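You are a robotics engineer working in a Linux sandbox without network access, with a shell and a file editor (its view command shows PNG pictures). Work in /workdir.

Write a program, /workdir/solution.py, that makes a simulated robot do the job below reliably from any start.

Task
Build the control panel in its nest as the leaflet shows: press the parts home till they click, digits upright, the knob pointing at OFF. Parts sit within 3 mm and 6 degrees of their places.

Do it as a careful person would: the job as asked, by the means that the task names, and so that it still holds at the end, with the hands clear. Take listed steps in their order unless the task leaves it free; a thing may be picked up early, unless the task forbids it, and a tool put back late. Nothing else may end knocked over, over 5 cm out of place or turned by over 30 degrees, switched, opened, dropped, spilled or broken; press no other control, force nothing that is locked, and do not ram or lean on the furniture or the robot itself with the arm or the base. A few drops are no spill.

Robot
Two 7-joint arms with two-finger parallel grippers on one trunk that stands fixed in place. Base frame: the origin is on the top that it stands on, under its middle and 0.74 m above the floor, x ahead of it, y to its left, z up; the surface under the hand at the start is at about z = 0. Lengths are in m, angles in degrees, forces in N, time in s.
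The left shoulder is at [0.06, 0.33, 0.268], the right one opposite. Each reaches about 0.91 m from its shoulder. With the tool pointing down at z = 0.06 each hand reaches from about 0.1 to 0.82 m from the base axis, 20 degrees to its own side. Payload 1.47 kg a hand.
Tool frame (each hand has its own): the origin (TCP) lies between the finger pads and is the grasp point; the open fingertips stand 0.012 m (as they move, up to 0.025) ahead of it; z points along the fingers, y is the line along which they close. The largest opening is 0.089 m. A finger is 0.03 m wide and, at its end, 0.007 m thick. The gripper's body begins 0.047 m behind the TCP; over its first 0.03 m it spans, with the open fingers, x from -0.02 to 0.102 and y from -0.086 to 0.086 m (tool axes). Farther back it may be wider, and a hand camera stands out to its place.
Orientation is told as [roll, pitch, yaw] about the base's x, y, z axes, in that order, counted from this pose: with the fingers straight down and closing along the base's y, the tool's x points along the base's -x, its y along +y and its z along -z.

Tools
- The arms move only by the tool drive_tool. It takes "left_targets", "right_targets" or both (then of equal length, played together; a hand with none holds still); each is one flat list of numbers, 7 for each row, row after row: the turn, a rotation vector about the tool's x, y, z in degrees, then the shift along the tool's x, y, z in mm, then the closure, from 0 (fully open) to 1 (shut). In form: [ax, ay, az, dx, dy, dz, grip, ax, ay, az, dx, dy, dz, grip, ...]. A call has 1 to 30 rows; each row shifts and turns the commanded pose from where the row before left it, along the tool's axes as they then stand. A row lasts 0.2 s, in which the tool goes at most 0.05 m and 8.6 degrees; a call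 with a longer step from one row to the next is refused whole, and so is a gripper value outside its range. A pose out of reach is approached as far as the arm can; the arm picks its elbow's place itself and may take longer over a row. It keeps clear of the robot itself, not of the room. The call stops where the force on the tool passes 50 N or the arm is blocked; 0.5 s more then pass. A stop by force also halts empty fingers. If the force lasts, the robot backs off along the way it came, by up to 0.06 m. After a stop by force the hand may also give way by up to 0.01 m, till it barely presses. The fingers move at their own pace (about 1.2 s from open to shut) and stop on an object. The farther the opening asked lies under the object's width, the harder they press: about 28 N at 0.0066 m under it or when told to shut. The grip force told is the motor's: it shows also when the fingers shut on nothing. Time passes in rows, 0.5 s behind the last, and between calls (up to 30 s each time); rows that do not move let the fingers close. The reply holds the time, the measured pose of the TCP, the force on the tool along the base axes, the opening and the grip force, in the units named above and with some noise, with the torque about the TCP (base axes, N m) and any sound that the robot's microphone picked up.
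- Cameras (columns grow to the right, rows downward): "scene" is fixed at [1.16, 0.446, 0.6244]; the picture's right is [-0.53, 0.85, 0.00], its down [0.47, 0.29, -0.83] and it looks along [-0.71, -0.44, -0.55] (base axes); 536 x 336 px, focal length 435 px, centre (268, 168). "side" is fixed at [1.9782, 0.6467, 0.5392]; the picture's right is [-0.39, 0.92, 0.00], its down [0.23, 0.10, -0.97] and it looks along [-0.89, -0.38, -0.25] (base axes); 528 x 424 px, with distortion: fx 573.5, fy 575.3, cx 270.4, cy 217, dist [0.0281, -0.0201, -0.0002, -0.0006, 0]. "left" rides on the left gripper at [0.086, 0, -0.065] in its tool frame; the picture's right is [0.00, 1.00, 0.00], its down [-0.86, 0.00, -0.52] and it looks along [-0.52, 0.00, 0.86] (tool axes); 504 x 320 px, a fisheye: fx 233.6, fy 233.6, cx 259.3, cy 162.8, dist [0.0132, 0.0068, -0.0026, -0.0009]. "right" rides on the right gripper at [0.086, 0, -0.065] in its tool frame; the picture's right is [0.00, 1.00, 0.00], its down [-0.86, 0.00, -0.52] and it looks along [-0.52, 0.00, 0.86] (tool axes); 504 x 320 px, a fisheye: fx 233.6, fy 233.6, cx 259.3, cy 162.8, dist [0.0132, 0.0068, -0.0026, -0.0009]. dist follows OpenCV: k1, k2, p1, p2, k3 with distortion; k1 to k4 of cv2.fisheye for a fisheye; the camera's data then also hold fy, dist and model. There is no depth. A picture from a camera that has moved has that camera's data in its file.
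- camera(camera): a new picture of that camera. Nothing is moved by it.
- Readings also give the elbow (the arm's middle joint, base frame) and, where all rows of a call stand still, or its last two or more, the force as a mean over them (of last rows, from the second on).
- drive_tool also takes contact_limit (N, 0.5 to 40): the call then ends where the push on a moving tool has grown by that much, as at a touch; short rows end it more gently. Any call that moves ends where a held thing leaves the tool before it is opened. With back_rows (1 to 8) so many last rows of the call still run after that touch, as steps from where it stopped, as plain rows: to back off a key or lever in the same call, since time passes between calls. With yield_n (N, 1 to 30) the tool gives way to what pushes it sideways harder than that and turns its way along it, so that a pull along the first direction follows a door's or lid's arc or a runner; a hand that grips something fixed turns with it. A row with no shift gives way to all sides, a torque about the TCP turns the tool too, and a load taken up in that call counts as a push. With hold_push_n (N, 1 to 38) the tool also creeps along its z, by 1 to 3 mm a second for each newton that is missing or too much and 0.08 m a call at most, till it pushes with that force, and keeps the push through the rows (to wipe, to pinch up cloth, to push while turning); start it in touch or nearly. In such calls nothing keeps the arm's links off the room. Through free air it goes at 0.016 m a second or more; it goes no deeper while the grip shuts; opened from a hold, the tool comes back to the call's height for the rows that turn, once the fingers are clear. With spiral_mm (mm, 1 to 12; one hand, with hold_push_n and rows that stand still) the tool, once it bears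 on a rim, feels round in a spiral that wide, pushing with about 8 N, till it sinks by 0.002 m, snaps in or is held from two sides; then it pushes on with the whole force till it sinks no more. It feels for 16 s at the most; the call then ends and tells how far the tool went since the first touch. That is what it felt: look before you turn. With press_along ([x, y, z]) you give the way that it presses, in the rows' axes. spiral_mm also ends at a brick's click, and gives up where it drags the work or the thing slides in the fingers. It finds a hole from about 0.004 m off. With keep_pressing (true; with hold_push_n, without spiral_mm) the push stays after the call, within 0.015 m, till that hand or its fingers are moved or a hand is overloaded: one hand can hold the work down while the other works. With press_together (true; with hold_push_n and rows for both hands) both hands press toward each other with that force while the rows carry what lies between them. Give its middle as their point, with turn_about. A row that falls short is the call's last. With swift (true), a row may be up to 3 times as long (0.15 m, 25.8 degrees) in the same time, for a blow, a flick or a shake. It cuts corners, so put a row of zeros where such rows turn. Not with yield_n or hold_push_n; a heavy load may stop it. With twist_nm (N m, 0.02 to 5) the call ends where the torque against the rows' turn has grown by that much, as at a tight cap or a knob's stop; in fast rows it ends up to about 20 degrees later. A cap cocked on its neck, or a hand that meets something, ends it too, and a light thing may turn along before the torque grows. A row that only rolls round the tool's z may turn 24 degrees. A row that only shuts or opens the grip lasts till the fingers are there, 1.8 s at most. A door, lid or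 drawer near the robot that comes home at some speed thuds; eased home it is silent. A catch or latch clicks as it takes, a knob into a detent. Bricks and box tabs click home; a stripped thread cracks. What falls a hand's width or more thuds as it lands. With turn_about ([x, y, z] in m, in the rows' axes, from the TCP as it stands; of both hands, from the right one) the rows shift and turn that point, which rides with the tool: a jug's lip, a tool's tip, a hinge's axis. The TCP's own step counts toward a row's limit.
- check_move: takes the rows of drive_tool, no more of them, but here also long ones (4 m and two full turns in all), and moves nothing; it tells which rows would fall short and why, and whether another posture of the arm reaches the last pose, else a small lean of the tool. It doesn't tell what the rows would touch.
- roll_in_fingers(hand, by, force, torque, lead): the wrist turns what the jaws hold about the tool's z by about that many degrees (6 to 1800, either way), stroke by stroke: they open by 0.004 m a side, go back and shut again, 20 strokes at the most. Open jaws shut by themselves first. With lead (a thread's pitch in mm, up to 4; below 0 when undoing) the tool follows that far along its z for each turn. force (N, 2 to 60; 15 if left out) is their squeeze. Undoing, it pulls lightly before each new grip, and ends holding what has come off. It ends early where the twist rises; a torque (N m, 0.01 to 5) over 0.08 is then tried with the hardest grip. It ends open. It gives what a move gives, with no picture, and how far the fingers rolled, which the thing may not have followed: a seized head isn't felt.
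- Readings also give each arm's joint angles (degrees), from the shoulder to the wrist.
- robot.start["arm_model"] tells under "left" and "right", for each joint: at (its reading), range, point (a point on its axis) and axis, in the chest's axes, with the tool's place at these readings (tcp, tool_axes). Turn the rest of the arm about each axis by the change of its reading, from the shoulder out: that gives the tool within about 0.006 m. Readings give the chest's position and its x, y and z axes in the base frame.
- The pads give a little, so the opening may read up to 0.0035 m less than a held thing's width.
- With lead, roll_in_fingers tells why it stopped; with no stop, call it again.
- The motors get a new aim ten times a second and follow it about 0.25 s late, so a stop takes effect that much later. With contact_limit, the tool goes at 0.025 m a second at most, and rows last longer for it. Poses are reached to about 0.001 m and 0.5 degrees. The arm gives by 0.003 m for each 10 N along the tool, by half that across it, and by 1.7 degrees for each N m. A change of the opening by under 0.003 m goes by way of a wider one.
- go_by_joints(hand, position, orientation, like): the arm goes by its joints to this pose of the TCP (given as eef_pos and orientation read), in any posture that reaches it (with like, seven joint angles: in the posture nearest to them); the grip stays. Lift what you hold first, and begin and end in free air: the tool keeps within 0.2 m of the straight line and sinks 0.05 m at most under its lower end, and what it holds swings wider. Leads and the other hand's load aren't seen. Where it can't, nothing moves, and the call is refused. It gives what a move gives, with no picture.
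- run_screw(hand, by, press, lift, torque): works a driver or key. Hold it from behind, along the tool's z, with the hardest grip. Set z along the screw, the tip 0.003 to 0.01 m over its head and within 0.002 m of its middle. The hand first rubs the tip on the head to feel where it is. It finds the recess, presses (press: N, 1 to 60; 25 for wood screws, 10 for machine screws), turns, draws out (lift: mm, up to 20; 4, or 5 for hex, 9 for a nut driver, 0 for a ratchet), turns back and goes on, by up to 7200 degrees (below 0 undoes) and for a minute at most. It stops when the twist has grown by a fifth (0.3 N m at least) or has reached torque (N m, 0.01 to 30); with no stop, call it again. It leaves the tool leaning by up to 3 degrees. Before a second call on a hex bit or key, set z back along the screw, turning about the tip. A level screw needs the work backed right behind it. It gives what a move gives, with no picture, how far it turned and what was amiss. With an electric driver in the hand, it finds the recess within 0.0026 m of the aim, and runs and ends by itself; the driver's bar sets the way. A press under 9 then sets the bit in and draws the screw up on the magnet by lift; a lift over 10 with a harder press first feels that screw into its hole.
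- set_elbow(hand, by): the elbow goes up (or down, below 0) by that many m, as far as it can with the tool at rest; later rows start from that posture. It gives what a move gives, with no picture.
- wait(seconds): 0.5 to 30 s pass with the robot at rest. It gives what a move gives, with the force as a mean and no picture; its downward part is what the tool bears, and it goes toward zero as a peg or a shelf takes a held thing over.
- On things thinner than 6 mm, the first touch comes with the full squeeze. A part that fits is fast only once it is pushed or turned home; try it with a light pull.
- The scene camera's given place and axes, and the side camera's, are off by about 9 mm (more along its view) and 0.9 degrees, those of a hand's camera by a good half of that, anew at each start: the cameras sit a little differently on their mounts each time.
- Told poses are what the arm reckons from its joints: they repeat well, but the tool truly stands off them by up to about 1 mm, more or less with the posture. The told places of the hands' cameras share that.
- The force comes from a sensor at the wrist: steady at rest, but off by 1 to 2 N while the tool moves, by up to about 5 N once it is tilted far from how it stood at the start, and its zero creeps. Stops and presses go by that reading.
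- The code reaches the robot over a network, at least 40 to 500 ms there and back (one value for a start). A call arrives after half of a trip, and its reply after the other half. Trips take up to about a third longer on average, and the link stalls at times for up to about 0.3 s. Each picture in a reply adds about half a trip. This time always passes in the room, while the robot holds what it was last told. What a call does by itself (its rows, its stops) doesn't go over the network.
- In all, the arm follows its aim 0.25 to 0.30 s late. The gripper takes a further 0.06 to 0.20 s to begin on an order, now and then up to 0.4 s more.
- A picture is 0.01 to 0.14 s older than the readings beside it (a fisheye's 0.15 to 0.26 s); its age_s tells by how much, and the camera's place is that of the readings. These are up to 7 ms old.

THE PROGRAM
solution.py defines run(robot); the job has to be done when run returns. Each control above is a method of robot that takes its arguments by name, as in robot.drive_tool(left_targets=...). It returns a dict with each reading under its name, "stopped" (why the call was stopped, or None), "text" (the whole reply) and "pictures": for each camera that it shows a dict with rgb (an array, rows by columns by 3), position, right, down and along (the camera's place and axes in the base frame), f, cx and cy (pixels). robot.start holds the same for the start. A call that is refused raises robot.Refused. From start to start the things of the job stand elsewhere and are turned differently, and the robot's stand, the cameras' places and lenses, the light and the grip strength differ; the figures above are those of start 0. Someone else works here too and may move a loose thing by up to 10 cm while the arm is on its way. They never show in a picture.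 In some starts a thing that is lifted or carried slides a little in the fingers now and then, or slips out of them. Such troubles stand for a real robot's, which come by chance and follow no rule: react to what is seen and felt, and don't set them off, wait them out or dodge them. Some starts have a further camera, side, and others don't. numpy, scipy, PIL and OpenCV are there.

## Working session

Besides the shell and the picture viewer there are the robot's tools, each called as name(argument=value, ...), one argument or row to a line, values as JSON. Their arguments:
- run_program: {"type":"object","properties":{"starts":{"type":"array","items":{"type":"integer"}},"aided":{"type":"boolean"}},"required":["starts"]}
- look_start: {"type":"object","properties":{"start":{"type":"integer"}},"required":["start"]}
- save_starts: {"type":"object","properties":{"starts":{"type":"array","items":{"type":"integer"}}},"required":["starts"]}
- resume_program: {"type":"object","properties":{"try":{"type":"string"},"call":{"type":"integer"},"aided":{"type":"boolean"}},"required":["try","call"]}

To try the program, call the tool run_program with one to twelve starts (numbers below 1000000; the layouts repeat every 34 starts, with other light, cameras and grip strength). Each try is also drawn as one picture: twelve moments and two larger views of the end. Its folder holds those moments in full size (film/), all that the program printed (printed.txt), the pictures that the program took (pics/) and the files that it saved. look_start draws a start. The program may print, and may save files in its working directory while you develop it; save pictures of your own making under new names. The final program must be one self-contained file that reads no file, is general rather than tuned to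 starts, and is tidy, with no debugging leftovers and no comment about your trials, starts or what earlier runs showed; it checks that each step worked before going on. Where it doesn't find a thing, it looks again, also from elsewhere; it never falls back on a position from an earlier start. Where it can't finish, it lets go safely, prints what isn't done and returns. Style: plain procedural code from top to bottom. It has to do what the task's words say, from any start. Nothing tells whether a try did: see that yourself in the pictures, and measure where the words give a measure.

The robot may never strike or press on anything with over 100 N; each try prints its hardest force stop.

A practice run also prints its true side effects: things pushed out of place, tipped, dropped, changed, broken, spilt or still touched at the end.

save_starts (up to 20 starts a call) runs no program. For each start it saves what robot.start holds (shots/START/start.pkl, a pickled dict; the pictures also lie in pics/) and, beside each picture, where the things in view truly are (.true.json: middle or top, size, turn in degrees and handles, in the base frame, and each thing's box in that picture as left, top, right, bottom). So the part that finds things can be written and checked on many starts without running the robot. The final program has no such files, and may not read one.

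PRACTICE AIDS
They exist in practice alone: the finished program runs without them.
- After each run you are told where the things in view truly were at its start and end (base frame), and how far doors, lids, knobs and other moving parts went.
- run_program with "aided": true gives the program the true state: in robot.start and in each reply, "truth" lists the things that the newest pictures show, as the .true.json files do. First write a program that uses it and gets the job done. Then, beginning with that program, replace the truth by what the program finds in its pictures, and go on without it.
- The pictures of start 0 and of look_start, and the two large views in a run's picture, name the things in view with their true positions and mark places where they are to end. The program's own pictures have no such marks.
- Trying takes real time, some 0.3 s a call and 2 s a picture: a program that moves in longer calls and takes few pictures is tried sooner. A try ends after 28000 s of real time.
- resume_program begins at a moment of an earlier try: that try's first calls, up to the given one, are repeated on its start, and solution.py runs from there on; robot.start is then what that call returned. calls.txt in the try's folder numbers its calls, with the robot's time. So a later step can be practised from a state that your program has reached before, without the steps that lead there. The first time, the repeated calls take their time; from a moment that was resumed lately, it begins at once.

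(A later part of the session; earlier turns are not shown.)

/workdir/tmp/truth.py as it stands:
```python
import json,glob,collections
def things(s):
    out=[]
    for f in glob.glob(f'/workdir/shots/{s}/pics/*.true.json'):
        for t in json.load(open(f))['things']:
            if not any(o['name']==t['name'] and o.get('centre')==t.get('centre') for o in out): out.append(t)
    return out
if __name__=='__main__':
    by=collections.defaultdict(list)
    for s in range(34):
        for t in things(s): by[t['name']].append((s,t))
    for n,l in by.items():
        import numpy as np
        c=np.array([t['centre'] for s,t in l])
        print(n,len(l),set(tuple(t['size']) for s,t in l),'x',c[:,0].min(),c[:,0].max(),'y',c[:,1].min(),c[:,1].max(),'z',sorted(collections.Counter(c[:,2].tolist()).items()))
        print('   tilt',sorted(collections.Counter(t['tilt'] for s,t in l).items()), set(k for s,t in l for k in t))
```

run_program(
  starts=[70,52,56,57,58,59,61,73,54],
  aided=true,
)

```text
start 70: the program ran to its end; ended at 1547 s after 876 calls; force stops 0; side effects: none; picture: runs/032_start70/film.png
truly, at the start (base frame, m): panel housing middle [0.674, 0.197, 0.015], turned -5.0 degrees; circuit board middle [0.47, -0.055, 0.033], turned -93.0 degrees; light ring middle [0.673, -0.018, 0.013], turned 83.0 degrees; relay middle [0.689, 0.071, 0.009], turned 99.0 degrees; relay middle [0.451, 0.119, 0.009], turned -116.0 degrees; display module middle [0.558, -0.181, 0.01], turned 162.0 degrees; buzzer middle [0.62, -0.172, 0.009], turned 0.0 degrees; fascia middle [0.251, -0.199, 0.006], turned 5.0 degrees; red power button middle [0.31, 0.184, 0.009], turned 66.0 degrees; grey option button middle [0.4, -0.096, 0.009],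 turned 114.0 degrees; grey option button middle [0.179, 0.129, 0.009], turned -33.0 degrees; grey option button middle [0.204, -0.025, 0.009], turned 178.0 degrees; grey option button middle [0.119, 0.157, 0.009], turned -49.0 degrees; grey option button middle [0.095, -0.123, 0.009], turned -20.0 degrees; green start button middle [0.281, 0.144, 0.009], turned 31.0 degrees; display window middle [0.341, 0.111, 0.006], turned -90.0 degrees
truly, at the end (base frame, m): panel housing middle [0.42, -0.001, 0.027], turned 0.0 degrees; circuit board middle [0.42, 0.0, 0.04], turned -180.0 degrees; light ring middle [0.492, 0.0, 0.035], turned -11.0 degrees; relay middle [0.3, -0.012, 0.033], turned 0.0 degrees; relay middle [0.538, -0.011, 0.033], turned 1.0 degrees; display module middle [0.38, -0.012, 0.034], turned -180.0 degrees; buzzer middle [0.332, -0.012, 0.033], turned 124.0 degrees; fascia middle [0.42, -0.001, 0.042], turned 180.0 degrees; red power button middle [0.54, 0.015, 0.049], turned -27.0 degrees; grey option button middle [0.444, 0.015, 0.049], turned 111.0 degrees; grey option button middle [0.392, 0.015, 0.049], turned 38.0 degrees; grey option button middle [0.366, 0.015, 0.049], turned 71.0 degrees; grey option button middle [0.418, 0.015, 0.049], turned 126.0 degrees; grey option button middle [0.34, 0.015, 0.049], turned 161.0 degrees; green start button middle [0.302, 0.015, 0.049], turned -14.0 degrees; display window middle [0.38, -0.012, 0.05], turned 180.0 degrees
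KNOB 0.8
The panel is built.
MB 344 seated 17 hitches 2 cpu 220

start 52: the program ran to its end; ended at 1281 s after 825 calls; force stops 0; side effects: none; picture: runs/032_start52/film.png
truly, at the start (base frame, m): panel housing middle [0.667, 0.184, 0.015], turned 177.0 degrees; circuit board middle [0.541, -0.24, 0.028], turned -140.0 degrees; light ring middle [0.781, -0.034, 0.013], turned -9.0 degrees; relay middle [0.665, 0.039, 0.009], turned -110.0 degrees; relay middle [0.679, -0.057, 0.009], turned 172.0 degrees; display module middle [0.75, 0.092, 0.01], turned 160.0 degrees; buzzer middle [0.634, 0.086, 0.009], turned -96.0 degrees; fascia middle [0.197, -0.18, 0.006], turned -92.0 degrees; red power button middle [0.368, 0.05, 0.009], turned -179.0 degrees; grey option button middle [0.423, 0.141, 0.009], turned -161.0 degrees; grey option button middle [0.402, 0.221, 0.009], turned 32.0 degrees; grey option button middle [0.136, -0.104, 0.009], turned -118.0 degrees; grey option button middle [0.285, -0.099, 0.009], turned -43.0 degrees; grey option button middle [0.317, 0.075, 0.009], turned -1.0 degrees; green start button middle [0.428, 0.097, 0.009], turned -6.0 degrees; display window middle [0.102, -0.18, 0.006], turned 5.0 degrees
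truly, at the end (base frame, m): panel housing middle [0.47, -0.05, 0.027], turned -180.0 degrees; circuit board middle [0.47, -0.05, 0.04], turned -180.0 degrees; light ring middle [0.542, -0.049, 0.035], turned -170.0 degrees; relay middle [0.588, -0.06, 0.033], turned 1.0 degrees; relay middle [0.35, -0.061, 0.033], turned 0.0 degrees; display module middle [0.43, -0.061, 0.034], turned -180.0 degrees; buzzer middle [0.382, -0.061, 0.033], turned 154.0 degrees; fascia middle [0.47, -0.05, 0.042], turned -180.0 degrees; red power button middle [0.59, -0.034, 0.049], turned 155.0 degrees; grey option button middle [0.416, -0.034, 0.049], turned 176.0 degrees; grey option button middle [0.468, -0.034, 0.049], turned -164.0 degrees; grey option button middle [0.494, -0.034, 0.049], turned -75.0 degrees; grey option button middle [0.39, -0.034, 0.049], turned -44.0 degrees; grey option button middle [0.442, -0.034, 0.049], turned -168.0 degrees; green start button middle [0.352, -0.034, 0.049], turned 83.0 degrees; display window middle [0.43, -0.061, 0.05], turned -180.0 degrees
KNOB 0.4
The panel is built.
MB 345 seated 17 hitches 0 cpu 217

start 56: the program ran to its end; ended at 2360 s after 1293 calls; force stops 0; side effects: none; picture: runs/032_start56/film.png
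truly, at the start (base frame, m): panel housing middle [0.519, 0.077, 0.015], turned 180.0 degrees; circuit board middle [0.679, -0.224, 0.033], turned -175.0 degrees; light ring middle [0.865, -0.024, 0.013], turned -15.0 degrees; relay middle [0.86, -0.11, 0.009], turned 52.0 degrees; relay middle [0.771, 0.004, 0.009], turned 168.0 degrees; display module middle [0.771, -0.071, 0.01], turned -150.0 degrees; buzzer middle [0.504, -0.204, 0.009], turned -119.0 degrees; fascia middle [0.322, -0.263, 0.006], turned 179.0 degrees; red power button middle [0.331, 0.165, 0.009], turned -40.0 degrees; grey option button middle [0.533, 0.195, 0.009], turned -77.0 degrees; grey option button middle [0.142, -0.195, 0.009], turned -137.0 degrees; grey option button middle [0.344, 0.067, 0.009], turned 52.0 degrees; grey option button middle [0.312, -0.041, 0.009], turned -156.0 degrees; green start button middle [0.129, 0.058, 0.009], turned -10.0 degrees; display window middle [0.423, 0.156, 0.006], turned 34.0 degrees; program knob middle [0.269, -0.086, 0.01], turned 7.0 degrees
truly, at the end (base frame, m): panel housing middle [0.519, -0.05, 0.027], turned 0.0 degrees; circuit board middle [0.519, -0.05, 0.04], turned -180.0 degrees; light ring middle [0.591, -0.049, 0.035], turned 24.0 degrees; relay middle [0.399, -0.061, 0.033], turned 180.0 degrees; relay middle [0.637, -0.061, 0.033], turned 179.0 degrees; display module middle [0.479, -0.061, 0.034], turned 180.0 degrees; buzzer middle [0.431, -0.061, 0.033], turned 143.0 degrees; fascia middle [0.519, -0.05, 0.042], turned -180.0 degrees; red power button middle [0.639, -0.033, 0.049], turned -9.0 degrees; grey option button middle [0.517, -0.034, 0.049], turned 84.0 degrees; grey option button middle [0.439,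 -0.034, 0.049], turned -111.0 degrees; grey option button middle [0.543, -0.034, 0.049], turned 97.0 degrees; grey option button middle [0.491, -0.034, 0.049], turned -126.0 degrees; grey option button middle [0.465, -0.034, 0.049], turned -76.0 degrees; green start button middle [0.401, -0.034, 0.049], turned -136.0 degrees; display window middle [0.479, -0.061, 0.05], turned 0.0 degrees
KNOB 1.5
The panel is built.
MB 344 seated 17 hitches 8 cpu 394

start 57: the program ran to its end; ended at 1049 s after 572 calls; force stops 0; side effects: none; picture: runs/032_start57/film.png
truly, at the start (base frame, m): panel housing middle [0.454, 0.081, 0.015], turned -180.0 degrees; circuit board middle [0.525, -0.223, 0.031], turned -91.0 degrees; light ring middle [0.771, 0.045, 0.013], turned -2.0 degrees; relay middle [0.744, -0.07, 0.009], turned -106.0 degrees; relay middle [0.676, -0.075, 0.009], turned 82.0 degrees; display module middle [0.679, 0.168, 0.01], turned -133.0 degrees; buzzer middle [0.845, 0.12, 0.009], turned 171.0 degrees; fascia middle [0.277, -0.231, 0.011], turned -18.0 degrees; red power button middle [0.369, 0.021, 0.009], turned 135.0 degrees; grey option button middle [0.165, 0.237, 0.009], turned -110.0 degrees; grey option button middle [0.456, 0.026, 0.009], turned -30.0 degrees; grey option button middle [0.451, 0.153, 0.009], turned 140.0 degrees; grey option button middle [0.139, 0.198, 0.009], turned -174.0 degrees; grey option button middle [0.247, -0.064, 0.009], turned 30.0 degrees; green start button middle [0.204, 0.186, 0.009], turned 43.0 degrees; display window middle [0.128, -0.063, 0.006], turned 159.0 degrees
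truly, at the end (base frame, m): panel housing middle [0.469, -0.05, 0.027], turned 0.0 degrees; circuit board middle [0.469, -0.05, 0.04], turned -180.0 degrees; light ring middle [0.542, -0.05, 0.035], turned -146.0 degrees; relay middle [0.587, -0.061, 0.033], turned 0.0 degrees; relay middle [0.349, -0.061, 0.033], turned -179.0 degrees; display module middle [0.429, -0.061, 0.034], turned 180.0 degrees; buzzer middle [0.381, -0.061, 0.033], turned -127.0 degrees; fascia middle [0.277, -0.231, 0.011], turned -18.0 degrees; red power button middle [0.369, 0.021, 0.009], turned 135.0 degrees; grey option button middle [0.165, 0.237, 0.009], turned -110.0 degrees; grey option button middle [0.456, 0.026, 0.009], turned -30.0 degrees; grey option button middle [0.451, 0.153, 0.009], turned 140.0 degrees; grey option button middle [0.139, 0.198, 0.009], turned -174.0 degrees; grey option button middle [0.247, -0.064, 0.009], turned 30.0 degrees; green start button middle [0.204, 0.186, 0.009], turned 43.0 degrees; display window middle [0.128, -0.063, 0.006], turned 159.0 degrees
ERROR SystemError('too many')
MB 344 seated 7 hitches 13 cpu 192

start 58: the program ran to its end; ended at 1577 s after 872 calls; force stops 0; side effects: none; picture: runs/032_start58/film.png
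truly, at the start (base frame, m): panel housing middle [0.599, 0.154, 0.015], turned -52.0 degrees; circuit board middle [0.524, -0.198, 0.032], turned 101.0 degrees; light ring middle [0.816, -0.182, 0.013], turned -125.0 degrees; relay middle [0.686, -0.066, 0.009], turned 117.0 degrees; relay middle [0.735, -0.05, 0.009], turned 30.0 degrees; display module middle [0.617, -0.311, 0.01], turned -113.0 degrees; buzzer middle [0.772, 0.013, 0.009], turned 0.0 degrees; fascia middle [0.263, -0.215, 0.012], turned -3.0 degrees; red power button middle [0.093, 0.123, 0.009], turned -115.0 degrees; grey option button middle [0.363, 0.078, 0.009], turned -144.0 degrees; grey option button middle [0.412, 0.204, 0.009], turned 77.0 degrees; grey option button middle [0.215, -0.044, 0.009], turned -60.0 degrees; grey option button middle [0.215, 0.14, 0.009], turned 95.0 degrees; grey option button middle [0.279, 0.18, 0.009], turned -26.0 degrees; green start button middle [0.067, -0.059, 0.009], turned -168.0 degrees; display window middle [0.444, 0.093, 0.006], turned -130.0 degrees
truly, at the end (base frame, m): panel housing middle [0.47, -0.05, 0.027], turned 0.0 degrees; circuit board middle [0.469, -0.049, 0.04], turned -180.0 degrees; light ring middle [0.542, -0.049, 0.035], turned -144.0 degrees; relay middle [0.349, -0.06, 0.033], turned -180.0 degrees; relay middle [0.587, -0.06, 0.033], turned 1.0 degrees; display module middle [0.429, -0.06, 0.034], turned 180.0 degrees; buzzer middle [0.381, -0.06, 0.033], turned -128.0 degrees; fascia middle [0.47, -0.05, 0.042], turned 180.0 degrees; red power button middle [0.59, -0.034, 0.049], turned 65.0 degrees; grey option button middle [0.468, -0.034, 0.049], turned 151.0 degrees; grey option button middle [0.416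, -0.034, 0.049], turned -28.0 degrees; grey option button middle [0.39, -0.034, 0.049], turned -148.0 degrees; grey option button middle [0.442, -0.034, 0.049], turned 33.0 degrees; grey option button middle [0.494, -0.034, 0.049], turned -104.0 degrees; green start button middle [0.352, -0.034, 0.049], turned -9.0 degrees; display window middle [0.43, -0.061, 0.05], turned 0.0 degrees
KNOB -0.7
The panel is built.
MB 344 seated 17 hitches 0 cpu 227

start 59: the program ran to its end; ended at 1657 s after 862 calls; force stops 0; side effects: none; picture: runs/032_start59/film.png
truly, at the start (base frame, m): panel housing middle [0.457, 0.162, 0.015], turned 40.0 degrees; circuit board middle [0.696, -0.197, 0.024], turned 89.0 degrees; light ring middle [0.665, 0.224, 0.013], turned 40.0 degrees; relay middle [0.623, -0.115, 0.009], turned 19.0 degrees; relay middle [0.733, 0.044, 0.009], turned 179.0 degrees; display module middle [0.718, -0.015, 0.01], turned 79.0 degrees; buzzer middle [0.655, 0.118, 0.009], turned -81.0 degrees; fascia middle [0.342, -0.219, 0.013], turned -140.0 degrees; red power button middle [0.253, -0.076, 0.009], turned -115.0 degrees; grey option button middle [0.164, -0.089, 0.009], turned -1.0 degrees; grey option button middle [0.274, 0.072, 0.009], turned -180.0 degrees; grey option button middle [0.149, -0.211, 0.009], turned 92.0 degrees; grey option button middle [0.168, 0.144, 0.009], turned -18.0 degrees; grey option button middle [0.077, -0.056, 0.009], turned -172.0 degrees; green start button middle [0.144, -0.144, 0.009], turned -131.0 degrees; display window middle [0.254, 0.162, 0.006], turned 171.0 degrees
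truly, at the end (base frame, m): panel housing middle [0.47, -0.051, 0.027], turned 180.0 degrees; circuit board middle [0.47, -0.051, 0.04], turned 180.0 degrees; light ring middle [0.542, -0.051, 0.035], turned 100.0 degrees; relay middle [0.588, -0.062, 0.033], turned 180.0 degrees; relay middle [0.35, -0.061, 0.033], turned -180.0 degrees; display module middle [0.43, -0.061, 0.034], turned -180.0 degrees; buzzer middle [0.382, -0.061, 0.033], turned 123.0 degrees; fascia middle [0.47, -0.051, 0.042], turned 180.0 degrees; red power button middle [0.59, -0.035, 0.049], turned 95.0 degrees; grey option button middle [0.416, -0.034, 0.049], turned 23.0 degrees; grey option button middle [0.468, -0.035, 0.049], turned 169.0 degrees; grey option button middle [0.442, -0.035, 0.049], turned 169.0 degrees; grey option button middle [0.39, -0.034, 0.049], turned -49.0 degrees; grey option button middle [0.494, -0.035, 0.049], turned -10.0 degrees; green start button middle [0.352, -0.034, 0.049], turned 124.0 degrees; display window middle [0.43, -0.062, 0.05], turned -180.0 degrees
KNOB -2.2
The panel is built.
MB 344 seated 17 hitches 0 cpu 233

start 61: the program ran to its end; ended at 1249 s after 756 calls; force stops 0; side effects: none; picture: runs/032_start61/film.png
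truly, at the start (base frame, m): panel housing middle [0.582, 0.17, 0.015], turned 170.0 degrees; circuit board middle [0.614, -0.257, 0.033], turned 162.0 degrees; light ring middle [0.679, 0.043, 0.013], turned -162.0 degrees; relay middle [0.729, -0.094, 0.009], turned -98.0 degrees; relay middle [0.553, 0.079, 0.009], turned -54.0 degrees; display module middle [0.78, 0.21, 0.01], turned 136.0 degrees; buzzer middle [0.645, -0.134, 0.009], turned -164.0 degrees; fascia middle [0.309, -0.162, 0.016], turned 177.0 degrees; red power button middle [0.309, 0.102, 0.009], turned 168.0 degrees; grey option button middle [0.383, -0.264, 0.009], turned -114.0 degrees; grey option button middle [0.572, -0.12, 0.009], turned -58.0 degrees; grey option button middle [0.328, 0.152, 0.009], turned 134.0 degrees; grey option button middle [0.276, -0.252, 0.009], turned -126.0 degrees; grey option button middle [0.239, -0.261, 0.009], turned -122.0 degrees; green start button middle [0.179, -0.069, 0.009], turned -8.0 degrees; display window middle [0.445, 0.072, 0.006], turned 145.0 degrees
truly, at the end (base frame, m): panel housing middle [0.469, -0.051, 0.027], turned 180.0 degrees; circuit board middle [0.469, -0.051, 0.04], turned 180.0 degrees; light ring middle [0.541, -0.051, 0.035], turned 33.0 degrees; relay middle [0.349, -0.062, 0.033], turned -179.0 degrees; relay middle [0.587, -0.062, 0.033], turned -1.0 degrees; display module middle [0.429, -0.062, 0.034], turned -179.0 degrees; buzzer middle [0.381, -0.062, 0.033], turned 168.0 degrees; fascia middle [0.469, -0.051, 0.042], turned 180.0 degrees; red power button middle [0.589, -0.035, 0.049], turned -111.0 degrees; grey option button middle [0.441, -0.034, 0.049], turned -169.0 degrees; grey option button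 middle [0.389, -0.034, 0.049], turned 33.0 degrees; grey option button middle [0.467, -0.035, 0.049], turned -159.0 degrees; grey option button middle [0.415, -0.034, 0.049], turned -92.0 degrees; grey option button middle [0.493, -0.035, 0.049], turned -108.0 degrees; green start button middle [0.351, -0.034, 0.049], turned 179.0 degrees; display window middle [0.429, -0.061, 0.05], turned 180.0 degrees
KNOB -0.0
The panel is built.
MB 344 seated 17 hitches 1 cpu 204

start 73: the program ran to its end; ended at 1905 s after 1075 calls; force stops 0; side effects: none; picture: runs/032_start73/film.png
truly, at the start (base frame, m): panel housing middle [0.369, 0.177, 0.015], turned 180.0 degrees; circuit board middle [0.404, -0.037, 0.033], turned 95.0 degrees; light ring middle [0.6, 0.059, 0.013], turned -175.0 degrees; relay middle [0.594, 0.15, 0.009], turned -36.0 degrees; relay middle [0.666, 0.21, 0.009], turned 164.0 degrees; display module middle [0.692, 0.04, 0.01], turned 151.0 degrees; buzzer middle [0.546, 0.218, 0.009], turned -11.0 degrees; fascia middle [0.252, -0.074, 0.013], turned 64.0 degrees; red power button middle [-0.033, 0.077, 0.009], turned 33.0 degrees; grey option button middle [-0.004, 0.215, 0.009], turned -122.0 degrees; grey option button middle [0.432, 0.265, 0.009], turned -65.0 degrees; grey option button middle [0.24, 0.304, 0.009], turned -17.0 degrees; grey option button middle [0.109, 0.026, 0.009], turned -21.0 degrees; grey option button middle [0.395, 0.267, 0.009], turned -33.0 degrees; green start button middle [0.178, 0.158, 0.009], turned 76.0 degrees; display window middle [0.291, -0.183, 0.006], turned 94.0 degrees
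truly, at the end (base frame, m): panel housing middle [0.369, 0.05, 0.027], turned -180.0 degrees; circuit board middle [0.37, 0.05, 0.04], turned -180.0 degrees; light ring middle [0.441, 0.05, 0.035], turned 25.0 degrees; relay middle [0.488, 0.039, 0.033], turned 0.0 degrees; relay middle [0.25, 0.038, 0.033], turned -179.0 degrees; display module middle [0.33, 0.038, 0.034], turned -180.0 degrees; buzzer middle [0.282, 0.038, 0.033], turned 168.0 degrees; fascia middle [0.369, 0.05, 0.042], turned -180.0 degrees; red power button middle [0.489, 0.066, 0.049], turned 144.0 degrees; grey option button middle [0.393, 0.066, 0.049], turned -18.0 degrees; grey option button middle [0.289, 0.066, 0.049], turned -179.0 degrees; grey option button middle [0.315, 0.066, 0.049], turned -5.0 degrees; grey option button middle [0.367, 0.066, 0.049], turned -60.0 degrees; grey option button middle [0.341, 0.066, 0.049], turned 176.0 degrees; green start button middle [0.251, 0.065, 0.049], turned 70.0 degrees; display window middle [0.329, 0.039, 0.05], turned -180.0 degrees
KNOB 0.1
The panel is built.
MB 344 seated 17 hitches 1 cpu 281

start 54: the program ran to its end; ended at 1630 s after 925 calls; force stops 0; side effects: none; picture: runs/032_start54/film.png
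truly, at the start (base frame, m): panel housing middle [0.464, 0.064, 0.015], turned 178.0 degrees; circuit board middle [0.64, -0.252, 0.028], turned -147.0 degrees; light ring middle [0.733, 0.121, 0.013], turned 125.0 degrees; relay middle [0.586, 0.187, 0.009], turned 83.0 degrees; relay middle [0.832, 0.093, 0.009], turned -25.0 degrees; display module middle [0.519, 0.147, 0.01], turned 82.0 degrees; buzzer middle [0.884, -0.121, 0.009], turned -130.0 degrees; fascia middle [0.312, -0.2, 0.016], turned -11.0 degrees; red power button middle [0.356, 0.202, 0.009], turned 59.0 degrees; grey option button middle [0.485, 0.207, 0.009], turned 146.0 degrees; grey option button middle [0.105, 0.084, 0.009], turned -32.0 degrees; grey option button middle [0.393, 0.197, 0.009], turned 97.0 degrees; grey option button middle [0.426, 0.174, 0.009], turned -170.0 degrees; grey option button middle [0.259, -0.06, 0.009], turned 152.0 degrees; green start button middle [0.269, 0.205, 0.009], turned -166.0 degrees; display window middle [0.141, 0.212, 0.006], turned -3.0 degrees
truly, at the end (base frame, m): panel housing middle [0.47, -0.05, 0.027], turned 0.0 degrees; circuit board middle [0.47, -0.05, 0.04], turned -180.0 degrees; light ring middle [0.542, -0.05, 0.035], turned -119.0 degrees; relay middle [0.588, -0.061, 0.033], turned -179.0 degrees; relay middle [0.35, -0.061, 0.033], turned 180.0 degrees; display module middle [0.43, -0.061, 0.034], turned 180.0 degrees; buzzer middle [0.382, -0.061, 0.033], turned 145.0 degrees; fascia middle [0.47, -0.05, 0.042], turned -180.0 degrees; red power button middle [0.59, -0.034, 0.049], turned 140.0 degrees; grey option button middle [0.416, -0.034, 0.049], turned 10.0 degrees; grey option button middle [0.468, -0.034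, 0.049], turned -169.0 degrees; grey option button middle [0.39, -0.034, 0.049], turned 143.0 degrees; grey option button middle [0.442, -0.034, 0.049], turned 82.0 degrees; grey option button middle [0.494, -0.034, 0.049], turned 38.0 degrees; green start button middle [0.352, -0.034, 0.049], turned 135.0 degrees; display window middle [0.43, -0.061, 0.05], turned 0.0 degrees
The knob is on, but it does not point at OFF.
KNOB -8.5
The panel is built.
MB 344 seated 17 hitches 2 cpu 281
```

```bash
cd /workdir; tail -40 runs/032_start57/log.txt | cut -c1-260; echo; tail -12 runs/032_start54/log.txt | cut -c1-260; grep -c OFF runs/032_*/trace.txt; grep -c REFUSED runs/032_*/trace.txt; grep -h HITCH runs/032_start{56,70,61,73,54}/log.txt
```

```text
350/56  grip [-0.1 -0.1 -0.4 0.2 -0.1 0. ] 0.0
356/57  in hand [-0.2 -0.3 0.1 0. 0.4 -0.3] [0.65] | true [0.4 0.3 0.8] tilt 0/0 yaw -1
360/57  base [-0.1 -0.6 -0. ] touch [0. -0.5 -0.1] [-0.6, 0.1, 1.4] heard: snap
364/58  seated [0.2 -0.3 -0.2] [0.75] heard: snap | true [0.2 0.3 0.6] tilt 0/0 yaw -0
370/60 DISPLAY [678.1 168. -0. ] yaw -132.6 tilt 0.0 0.59 1.71 708 | true [0.9 -0. 0. ] tilt 0/0 yaw -0
374/61  hover [0.6 0. -0. -0. 0. 0.3] [0.59] | true [0.3 -0. 0. ] tilt 0/0 yaw -1
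378/61  grip [-0.7 0.3 -0.3 -0.1 -0.1 -0.3] 0.0
383/62  in hand [-0.5 0.4 0.1 0. 0.6 -0. ] [0.75] | true [0.3 -0. 0.4] tilt 0/0 yaw -1
387/62  base [0.1 0. 0.1] touch [-0.1 0.3 0.2] [-1.2, 0.5, 1.2] heard: snap
391/63  seated [0.5 -0.1 -0. ] [0.52] heard: snap | true [-0.2 -0.3 0.1] tilt 0/0 yaw -0
398/65 RING [771.4 45.4 -0. ] yaw -112.8 tilt 0.0 0.83 2.08 757 | true [-0.4 -0.4 0. ] tilt 0/0
398/65 MOVE ring left [765.7 47.8 36.7] yaw -22.8 tilt 165.0 -> [368.9 105.7 36.7] yaw 60.0 tilt 165.0
403/66  hover [0.4 0. -0. -0. 0. 0. ] [0.79] | true [-0.8 -0.5 0. ] tilt 0/0
408/66  grip [-0.1 -0.5 0. 0.4 0.2 -0.1] 0.0
414/67  in hand [-0.7 -0.1 0.6 -0. -0.7 0. ] [0.71] | true [0.7 0.2 0. ] tilt 0/0
416/67  laid [0.6 0.2 -0.3 0.1 -0.3 -0.4] [-1.2, 0.2, 0.6]
424/69 RING [372.5 111.7 -0. ] yaw 46.1 tilt 0.0 0.87 2.24 806 | true [0.5 -0.7 0. ] tilt 0/0
432/70  hover [-0.8 1.2 0. -0. -0. 0. ] [0.79] | true [1.3 -1.9 0. ] tilt 0/0
437/70  grip [-0.1 -0.6 0.4 -0. 0.4 -0. ] -0.8
443/71  in hand [-1.1 0.7 -0.1 -0. -0.1 0. ] [0.64] | true [0.8 0.7 -0.5] tilt 0/1
448/71  base [-0.2 -0.9 -0.3] touch [0.5 -0. -0. ] [-0.1, -0.3, 0.1] 
449/71  press False [1.9 0.6 -0.3] [-2.6, -1.4, 11.0] 
453/72  seated [1.4 -0.3 0. ] [0.78] | true [1.2 1.5 -0.1] tilt 0/0
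463/74 HITCH the fascia has been moved
474/76 HITCH the fascia has been moved
487/78 FASCIA [457.7 -409.3 2.5] yaw 0.1 tilt 18.4 0.67 0.67 910 | true [-180.7 175.4 -0. ] tilt 13/18 yaw -18
487/78 HITCH the hands can't get at the fascia
493/80 FASCIA [463.7 -408.9 2.7] yaw 0.1 tilt 17.8 0.68 0.68 919 | true [-186.7 175.2 -0.2] tilt 13/18 yaw -18
493/80 HITCH the hands can't get at the fascia
499/82 FASCIA [458.8 -409.  3. ] yaw 0.0 tilt 18.1 0.69 0.69 928 | true [-181.8 175.2 -0.6] tilt 13/18 yaw -18
499/82 HITCH the hands can't get at the fascia
505/84 HITCH the fascia has been moved
516/86 FASCIA [425.8 -413.5 -10.8] yaw -177.9 tilt 18.8 0.66 0.66 954 | true [-147.8 179.7 13.3] tilt 13/19 yaw -20
516/86 HITCH the hands can't get at the fascia
527/88 HITCH the fascia has been moved
535/90 HITCH the fascia has been moved
545/92 HITCH the fascia has been moved
553/94 HITCH the fascia has been moved
563/96 HITCH the fascia has been moved
572/98 HITCH the fascia has been moved

867/152  hover [0.5 0.5 -0. 0. -0. 0.3] [0.82] | true [-0. -0.4 0.5] tilt 0/0 yaw -0
870/152  grip [0. -0.5 -0.4 -0.1 0.3 0.2] 0.0
874/153  in hand [-0. 0.2 -0.3 0. -0.8 -0.7] [0.83] | true [-0.1 -0.6 -0.5] tilt 0/1 yaw -0
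877/153  base [-0.1 0.3 0.3] touch [-0.1 -0. 0. ] [-1.8, 0.0, -0.1] heard: snap
881/154  seated [-0. 0.1 0.2] [0.7] heard: snap | true [0.3 -0.2 0.2] tilt 0/0 yaw -0
888/156 KNOB [68.1 -131.6 -0. ] yaw -127.2 tilt 0.0 0.59 1.62 1570 
899/157  hover [0.2 0.1 0. -0. -0. 0.3] [0.5] 
904/157  grip [-0.7 -0.2 0. -0.1 -0.1 0. ] -0.3
913/158  in hand [-0.3 0.3 0.1 0. 0.1 -0.3] [0.34] 
917/158  base [0.3 0.1 -0.1] touch [0.5 0.6 -0.9] [-0.7, 0.1, 3.1] 
918/158  press False [0.5 0.8 -2.1] [-5.5, -2.6, 11.9] heard: snap 
922/159  seated [-0. 0.8 -0. ] [0.55] heard: snap 
runs/032_start52/trace.txt:0
runs/032_start54/trace.txt:1
runs/032_start56/trace.txt:3
runs/032_start57/trace.txt:4
runs/032_start58/trace.txt:0
runs/032_start59/trace.txt:1
runs/032_start61/trace.txt:0
runs/032_start70/trace.txt:0
runs/032_start73/trace.txt:4
runs/032_start52/trace.txt:0
runs/032_start54/trace.txt:0
runs/032_start56/trace.txt:0
runs/032_start57/trace.txt:0
runs/032_start58/trace.txt:0
runs/032_start59/trace.txt:0
runs/032_start61/trace.txt:0
runs/032_start70/trace.txt:0
runs/032_start73/trace.txt:0
584/90 HITCH the left arm did not get where it should
755/118 HITCH the left arm did not get where it should
768/121 HITCH the grey button is no longer where it was
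787/126 HITCH the grey button is no longer where it was
814/131 HITCH the grey button is no longer where it was
827/134 HITCH the grey button is no longer where it was
833/136 HITCH the grey button is not where it was
901/149 HITCH the left arm did not get where it should
156/29 HITCH the board slipped out of the fingers
320/55 HITCH the left arm did not get where it should
288/49 HITCH the display slipped out of the fingers
513/67 HITCH the left arm did not get where it should
137/25 HITCH the board slipped out of the fingers
325/59 HITCH the fingers did not close on the relay
```

```bash
cd /workdir; cat tmp/lib.py; cat tmp/k.py; cat tmp/s.py tmp/z.py tmp/p.py
```

```text
import sys,glob,pickle,time,os
os.environ['OMP_NUM_THREADS']='1'; os.environ['OPENBLAS_NUM_THREADS']='1'
sys.path.insert(0,'/workdir/tmp')
for f in sorted(glob.glob('/workdir/src/[0-9]*.py')): exec(compile(open(f).read(),f,'exec'))
cv2.setNumThreads(1)
from show import mont
import truth as TR
np.set_printoptions(suppress=True,linewidth=200,precision=2)
NAMES={'panel housing':'housing','circuit board':'board','light ring':'ring','relay':'relay','display module':'display','buzzer':'buzzer','fascia':'fascia','red power button':'red button','grey option button':'grey button','green start button':'green button','display window':'window','program knob':'knob'}
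def truethings(L):
    out=[]
    for t in L:
        n=NAMES.get(t['name'])
        if n: out.append(thing_at(n,pose_of(1000*np.array(t['centre']))@turn('z',t['yaw'])@pose_of(-KINDS[n].middle))); out[-1].tilt=t['tilt']
    return out
def reset(s):
    d=pickle.load(open(f'/workdir/shots/{s}/start.pkl','rb')) if isinstance(s,int) else s
    job.read=dict(d); job.things=[]; job.views=[]
    job.mount={h:inv(told_tool(h))@told_pose(d['pictures'][h]) for h in SIDE}; job.offset={h:np.zeros(3) for h in SIDE}
    job.table={h:table_tone(d['pictures'][h]) for h in SIDE}; job.held={h:None for h in SIDE}; job.failed={h:[] for h in SIDE}; job.closure=dict.fromkeys(SIDE,0.); job.absent={n:[] for n in KINDS}; job.bare=np.ones(BENCH.shape[:2],bool)
def views_of(d,idx=None):
    V=[]
    for i,p in enumerate(pickle.load(open(d+'/pics.pkl','rb'))):
        if idx is not None and i not in idx: continue
        job.read=p['S']; v=view_of(p['cam'],p,told_tool(p['cam']),1000*p['S'][p['cam']+'_width']); v.tag=p['tag']; V.append(v)
    return V
def draw(things,v,sc=3,crop=None,gamma=0.8):
    im=cv2.resize((255*(v.rgb/255)**gamma).astype('u1'),None,fx=sc,fy=sc,interpolation=cv2.INTER_CUBIC)
    for t in things:
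        P=edge_errors(v,t.kind,t.pose,[o for o in things if o is not t],2)[0]
        for u in project(v,P):
            x,y=np.round((u+0.5)*sc-0.5).astype(int); im[y:y+1+(sc>2),x:x+1+(sc>2)]=(255,0,255)
    if crop: im=im[max(0,int(crop[1]*sc)):int(crop[3]*sc),max(0,int(crop[0]*sc)):int(crop[2]*sc)]
    return im
def pp(T): return f"{T[:3,3].round(1)} yaw {yaw_of(T):.1f} tilt {tilt_of(T):.1f}"
def dd(a,b): d=difference(a,b); return np.r_[d[:3],np.degrees(d[3:])].round(2)
def LOG(*a): print(*a)
def load_pics(d):
    out=[]
    with open(d+'/pics.pkl','rb') as f:
        while f.peek(1): out+=pickle.load(f)
    return out
def load_run(d):
    global PICS
    d=glob.glob(f'/workdir/runs/{d}*')[0] if not d.startswith('runs') else d
    reset(pickle.load(open(d+'/start.pkl','rb'))); PICS=load_pics(d); job.absent={n:[] for n in KINDS}
def pic(i,state=True):
    p=PICS[i]; job.read=p['S']
    if state:
        S=pickle.loads(p['state']); job.mount=S['mount']; job.offset=S['offset']
        job.things=[SimpleNamespace(kind=KINDS[t['name']],views=[],**t) for t in S['things']]
    return view_of(p['cam'],p,told_tool(p['cam']),1000*p['S'][p['cam']+'_width'])
def sheet(idx,cols=3,sc=1,crop=None,model=True,out='tmp/a.jpg'):
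    I=[]
    for i in idx:
        v=pic(i); im=np.ascontiguousarray(draw(job.things[4:] if model else [],v,sc,crop)); cv2.putText(im,str(i),(3,14),0,.5,(255,255,0),1); I.append(im)
    while len(I)%cols: I.append(0*I[0])
    cv2.imwrite(out,np.vstack([np.hstack(I[k:k+cols]) for k in range(0,len(I),cols)])[...,::-1],[1,92])
def why(hand,part,pose,grip):
    tool, others = pose @ grip.tool, all_but(part) + [IDLE_ARM[hand]]
    way = unit(UP - tool[2, 1] * tool[:3, 1] - 0.5 * tool[:3, 2])
    path = [shift(*distance * way) @ tool for distance in (0, 10, 28, HOVER)]
    low=postures(hand,tool)[:6]; high=postures(hand,path[-1])
    o=f"low {len(low)} high {len(high)} "
    o+=str([(t.name,round(g,1)) for t in others if (g:=min(gap_between(gripper_at(s,grip.width+3),t) for s in path))<1])
    if len(low): o+=f" {low[0].round()} room {arm_room(hand,low).round()}"
    if len(high): o+=f" hi room {arm_room(hand,high[:3]).round()}"
    return o

def ortho(views,F,x0,x1,y0,y1,z,sc=1.5):
    x,y=np.meshgrid(np.arange(x0,x1,1/sc),np.arange(y1,y0,-1/sc)); P=carry(F,np.dstack([x,y,0*x+z])); S=0; W=1e-20
    for v in views:
        a=eye_of(v)[:3,3]-P; w=(in_sight(v,P)*(300*a[...,2]/(a**2).sum(-1))**12)[...,None]; S=S+w*sample(v.rgb,project(v,P)); W=W+w
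    return np.uint8(np.clip(S/W,0,255))
exec(open('tmp/lib.py').read()); R=[]
for d in sorted(glob.glob('runs/'+sys.argv[1])):
    if not os.path.exists(d+'/pics.pkl') or not os.path.exists(d+'/start.pkl'): continue
    load_run(d); n=len(PICS); v=pic(n-1)
    if not known('window') or not known('window').seated: continue
    r=[];o=[]
    for i,j in ((n-5,n-3),(n-4,n-3),(n-3,n-3),(n-2,None),(n-1,n-1)):
        if j: pic(j); k=known('knob'); v=pic(i,False)
        else: pic(n-1); k=known('knob'); v=pic(i,False); k.pose=tool_pose(v.hand)@k.in_hand
        k.views=[v]; p=fitted(k.kind,k.pose,[v],(),(5,5,.001,.001,.001,.001))
        o.append(dd(k.pose,along_stroke(k.pose,v))[5])
        x,y=np.meshgrid(np.arange(-25,25,1/4),np.arange(25,-25,-1/4))
        im=np.uint8(np.clip(sample(v.rgb,project(v,carry(k.pose,np.dstack([x,y,0*x+20])))),0,255)); im[::4,100]=(0,0,255); cv2.circle(im,(100,100),70,(0,255,0),1); r.append(im)
    print(d[5:],np.round(o,1),round(wrapped(yaw_of(k.pose)-yaw_of(known('fascia').pose)),1))
    R.append(np.hstack(r))
cv2.imwrite('tmp/a.jpg',np.vstack(R[-7:])[...,::-1],[1,92])
# s.py run:i,i,i run:i ... -> sheet with the model drawn
exec(open('tmp/lib.py').read()); I=[]
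for spec in sys.argv[1:]:
    run,idx=spec.split(':'); load_run(run)
    for i in map(int,idx.split(',')):
        v=pic(i); im=np.ascontiguousarray(draw(job.things[4:],v,1,(60,0,460,270))); cv2.putText(im,f"{run[9:]}:{i}",(3,14),0,.5,(255,255,0),1); I.append(im)
while len(I)%3: I.append(0*I[0])
cv2.imwrite('tmp/a.jpg',np.vstack([np.hstack(I[k:k+3]) for k in range(0,len(I),3)])[...,::-1],[1,92])
# usage: z.py run "idx" x y z [half] -> crops round a point, raw on top, model below
exec(open('tmp/lib.py').read()); load_run(sys.argv[1])
idx=eval(sys.argv[2]); P=np.array([float(a) for a in sys.argv[3:6]]); h=int(sys.argv[6]) if len(sys.argv)>6 else 24; sc=max(2,120//h)
R=[[],[]]
for i in idx:
    v=pic(i); x,y=project(v,P[None])[0].round().astype(int); x=np.clip(x,h,504-h); y=np.clip(y,h,320-h)
    for k in (0,1): R[k].append(draw(job.things[4:]*k,v,sc,(x-h,y-h,x+h,y+h)))
cv2.imwrite('tmp/a.jpg',np.vstack([np.hstack(r) for r in R])[...,::-1],[1,92])
# p.py run,i,name ... : plan from a logged state
exec(open('tmp/lib.py').read()); import re
for spec in sys.argv[1:]:
    run,i,n=spec.split(','); load_run(run); k=int(re.match(r'\d+/(\d+)',open(f'runs/{run}/log.txt').read())[1])
    V=[pic(j,False) for j in range(k)]; pic(int(i)); job.views=V; job.bare[:]=0; drop_views()
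    job.built=[known('nest')]+[t for t in job.things if t.seated and t.kind.large]
    p=loose([n])[-1]; seat=seat_pose([s for m,s in SEATS if m==n][sum(t.seated and t.name==n for t in job.things)])
    for _ in range(4):
        t0=time.time()
        if plan_to_fit(p,seat): print(spec,'fit'); break
        pl=plan_to_move(p); print(spec,pp(p.pose),pl and (pl[0].hand,pp(pl[0].pose@pl[0].grip.tool),pp(pl[1].pose@pl[1].grip.tool)),round(time.time()-t0))
        if not pl: break
        p.pose=pl[1].pose
        if 95<tilt_of(p.pose)<150: p.pose=shift(*middle_of(p)[:2])@turn('z',90+np.degrees(np.arctan2(p.pose[1,2],p.pose[0,2])))@rests_of(p.kind)[1]
```

```bash
cd /workdir; grep STOCK runs/032_start57/log.txt | cut -c1-900; for s in 54 56 57 59 73 61; do echo == $s; grep -B1 -A1 OFF runs/032_start$s/trace.txt | cut -c1-230; done; grep -E "^(31[7-9]|32[0-1]) " runs/032_start61/trace.txt | cut -c1-330
```

```text
79/17 STOCK tray[178 14]0:1.80 board[528 -224]6:0.69 fasci[420 -402]28:0.67 housi[454 81]1:0.72 rack[307 -172]0:1.65 rack[633 -171]0:1.61 green[204 185]0:3.06 red b[369 20]0:2.95 ring[771 45]0:2.83 relay[744 -70]0:2.15 relay[676 -75]0:2.07 knob[281 165]0:2.62 buzze[846 120]0:2.53 grey [456 26]0:2.50 grey [140 197]0:2.42 grey [165 236]0:2.38 displ[677 167]0:2.33 grey [247 -64]0:2.27 grey [451 155]0:2.18 windo[128 -64]0:2.10 missing []
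211/35 STOCK tray[178 14]0:1.80 fasci[420 -402]28:0.67 green[204 185]0:3.06 red b[369 20]0:2.95 ring[771 45]0:2.83 relay[744 -70]0:2.15 relay[676 -75]0:2.07 knob[281 165]0:2.62 buzze[846 120]0:2.53 grey [456 26]0:2.50 grey [140 197]0:2.42 grey [165 236]0:2.38 displ[677 167]0:2.33 grey [247 -64]0:2.27 grey [451 155]0:2.18 windo[128 -64]0:2.10 rack[307 -169]0:1.70 rack[634 -169]0:1.66 missing []
== 54
895 go_by r {} [  99.9 -157.9   90.2] [-4.5, -11.9, -55.3] w 66.1 F [-1.0, -0.3, 0.4] [136 -67 -60 169 -52  85   1]  
896 OFF 32 [141. -80. -61. 173. -60.  83.  -8.]
896 go_by r {} [  60.  -126.7   97.4] [0.1, -0.1, -37.3] w 66.1 F [-1.0, 0.1, 0.6] [138 -75 -58 173 -57  78 -10]  
== 56
753 go_by l {} [374.   64.5  88.2] [-13.2, -10.6, 97.3] w 29.9 F [0.1, 0.2, 0.3] [ 39   4   8 139 -27  41 -16]  
754 OFF 31 [ 63.   2. -15. 142. -17.  29.  16.]
754 go_by l {} [368.2  22.5  95.3] [-8.6, 8.2, 133.4] w 29.9 F [0.2, 0.4, 0.0] [ 39   2   8 142 -18  30  17]  
755 OFF 57 [ 84.   1. -36. 144.  -8.  17.  48.]
755 go_by l {} [372.4 -13.6 113.4] [10.1, 15.5, 174.7] w 29.9 F [0.2, 0.3, 0.1] [ 39   1   8 144 -10  17  50]  
--
900 go_by l {} [-126.4  167.6  354.6] [-22.1, 10.5, -92.7] w 29.9 F [0.2, 0.3, -0.4] [ 141  -52  -15  140   12   86 -140]  
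901 OFF 234 [ 139.  -73.  -17.  133.   21.   86. -127.]
901 go_by l {} [-86.  211.  506.8] [-49.0, 7.2, -85.0] w 29.9 F [0.0, 0.5, -0.5] [  89  -62   -8  129   46  111 -158]  
== 57
508 go_by r {} [ 558.2 -448.   297.3] [-23.7, 20.8, 51.3] w 52.4 F [-1.1, 0.5, -0.6] [  6  -1  -7 112 -34  65 137]  
509 OFF 27 [-13.  -1.  16. 125. -30.  60. 131.]
509 go_by r {} [ 513.1 -394.4  207.8] [-11.9, 23.0, 65.6] w 52.4 F [-0.8, 0.2, -0.4] [  8  -1  -5 125 -30  60 131]  
--
533 go_by r {} [ 414.7 -358.8  100.3] [0.1, 23.1, 76.8] w 52.4 F [-0.6, 0.3, -0.5] [-35  -4  42 144 -25  50 127]  
536 OFF 26 [-55.   1.  62. 141. -30.  52. 130.]
536 go_by r {} [ 424.  -357.5   93.5] [1.7, 24.2, 78.5] w 52.4 F [-0.5, 0.3, -0.5] [-36   0  42 141 -29  52 130]  
--
546 go_by r {} [ 446.1 -381.3  112.1] [4.1, -5.1, -160.9] w 52.4 F [-0.4, 0.1, -0.4] [-12  -3   7 140  -8  46 -19]  
547 OFF 33 [ 17.   2. -16. 136. -16.  49.  53.]
547 go_by r {} [ 458.4 -364.8  105.7] [13.2, 4.5, 140.0] w 52.4 F [-0.5, -0.1, -0.5] [ -9   2  10 137 -18  48  54]  
--
558 go_by r {} [ 446.8 -360.4   97.7] [13.5, 8.9, 125.2] w 52.4 F [-0.4, 0.1, -0.2] [ 43   2 -40 138 -18  48  71]  
559 OFF 27 [ 18.  -0. -19. 140. -12.  47.  18.]
559 go_by r {} [ 444.8 -370.1  101.3] [9.6, -3.4, 168.8] w 52.4 F [-0.3, 0.2, -0.5] [ 39  -1 -40 140 -13  46  18]  
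== 59
674 go_by l {} [204.8 169.1 133.5] [-5.7, -1.8, 154.5] w 30.0 F [0.9, -1.8, 0.2] [ 95 -58 -44 166 -40  74  60]  
675 OFF 33 [113. -76. -61. 171. -59.  81. 136.]
675 go_by l {} [167.5 145.2 100.3] [0.1, 0.1, -149.0] w 30.0 F [0.3, -1.7, 0.3] [109 -71 -58 172 -56  76 133]  
== 73
581 go_by l {} [ 18.6 191.7 151.1] [5.7, -16.6, 40.7] w 73.7 F [0.9, -0.9, -0.2] [129 -54 -17 167 -14  83 -14]  
582 OFF 28 [151. -67. -40. 169. -32.  89.  17.]
582 go_by l {} [ 18.  192.2 133.2] [1.6, -15.1, 53.4] w 73.7 F [0.9, -0.6, -0.3] [147 -64 -37 170 -29  86  13]  
583 OFF 38 [171. -79. -60. 172. -48.  94.  46.]
583 go_by l {} [ -7.6 204.8  95.8] [0.0, -15.0, 62.8] w 73.7 F [1.4, -0.8, -0.4] [167 -73 -57 172 -45  89  42]  
--
592 drive l {} [ -8.7 206.2  96.5] [-0.2, -14.5, 62.8] w 14.1 F [0.7, -0.6, -0.3] [166 -74 -56 173 -45  88  42]  
593 OFF 29 [143. -64. -50. 169. -32.  82.  45.]
593 go_by l {} [ 19.2 180.5 119.8] [2.2, -17.4, 94.0] w 14.1 F [0.8, -0.6, -0.4] [139 -60 -46 169 -28  79  41]  
--
865 drive l {} [178.5 157.8 100.6] [-0.3, 0.0, -174.1] w 14.8 F [0.4, -1.1, -0.8] [109 -79 -61 171 -60  84 107]  
866 OFF 26 [ 91. -60. -41. 165. -40.  72.  89.]
866 go_by l {} [223.  158.4 152.1] [-0.6, 3.2, -172.3] w 14.8 F [0.6, -1.6, -0.6] [ 86 -57 -37 166 -36  69  86]  
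== 61
317 drive l {'contact_limit': 5} [770.7 218.8  30.6] [0.0, 0.2, 134.7] w 35.7 F [0.8, 0.5, 0.0] [  9  71   1  38  -1  71 -36]  
318 drive l {} [770.6 218.9  30.4] [0.0, 0.1, 134.7] w 19.9 F [0.7, 0.6, -0.2] [  9  71   1  38  -1  71 -36]  
319 drive l {} [769.7 218.4  94.2] [0.1, 0.0, 134.6] w 19.9 F [0.7, 0.7, -1.3] [  9  68   1  32  -1  80 -36]  
320 go_by l {} [722.7 167.6 118.2] [0.1, 0.1, 145.6] w 19.9 F [0.7, 0.7, -0.4] [ 14  50   0  61   0  69 -21]  
321 go_by l {} [638.9 135.2 129. ] [-0.4, -0.2, 156.9] w 19.9 F [0.7, 0.8, -0.5] [20 33 -2 88  1 59 -5]  
```

```bash
cd /workdir; python tmp/k.py '032_start5[4-9]'
```

```text
032_start54 [ 0.   0.5  0.5  0.  -8. ] -0.2
032_start56 [-3. -2. -3.  0.  1.] -0.2
032_start58 [ 5.   4.5  4.5  0.  -0.5] 0.1
032_start59 [-2.5 -4.  -3.5  0.  -2.5] 0.1
```

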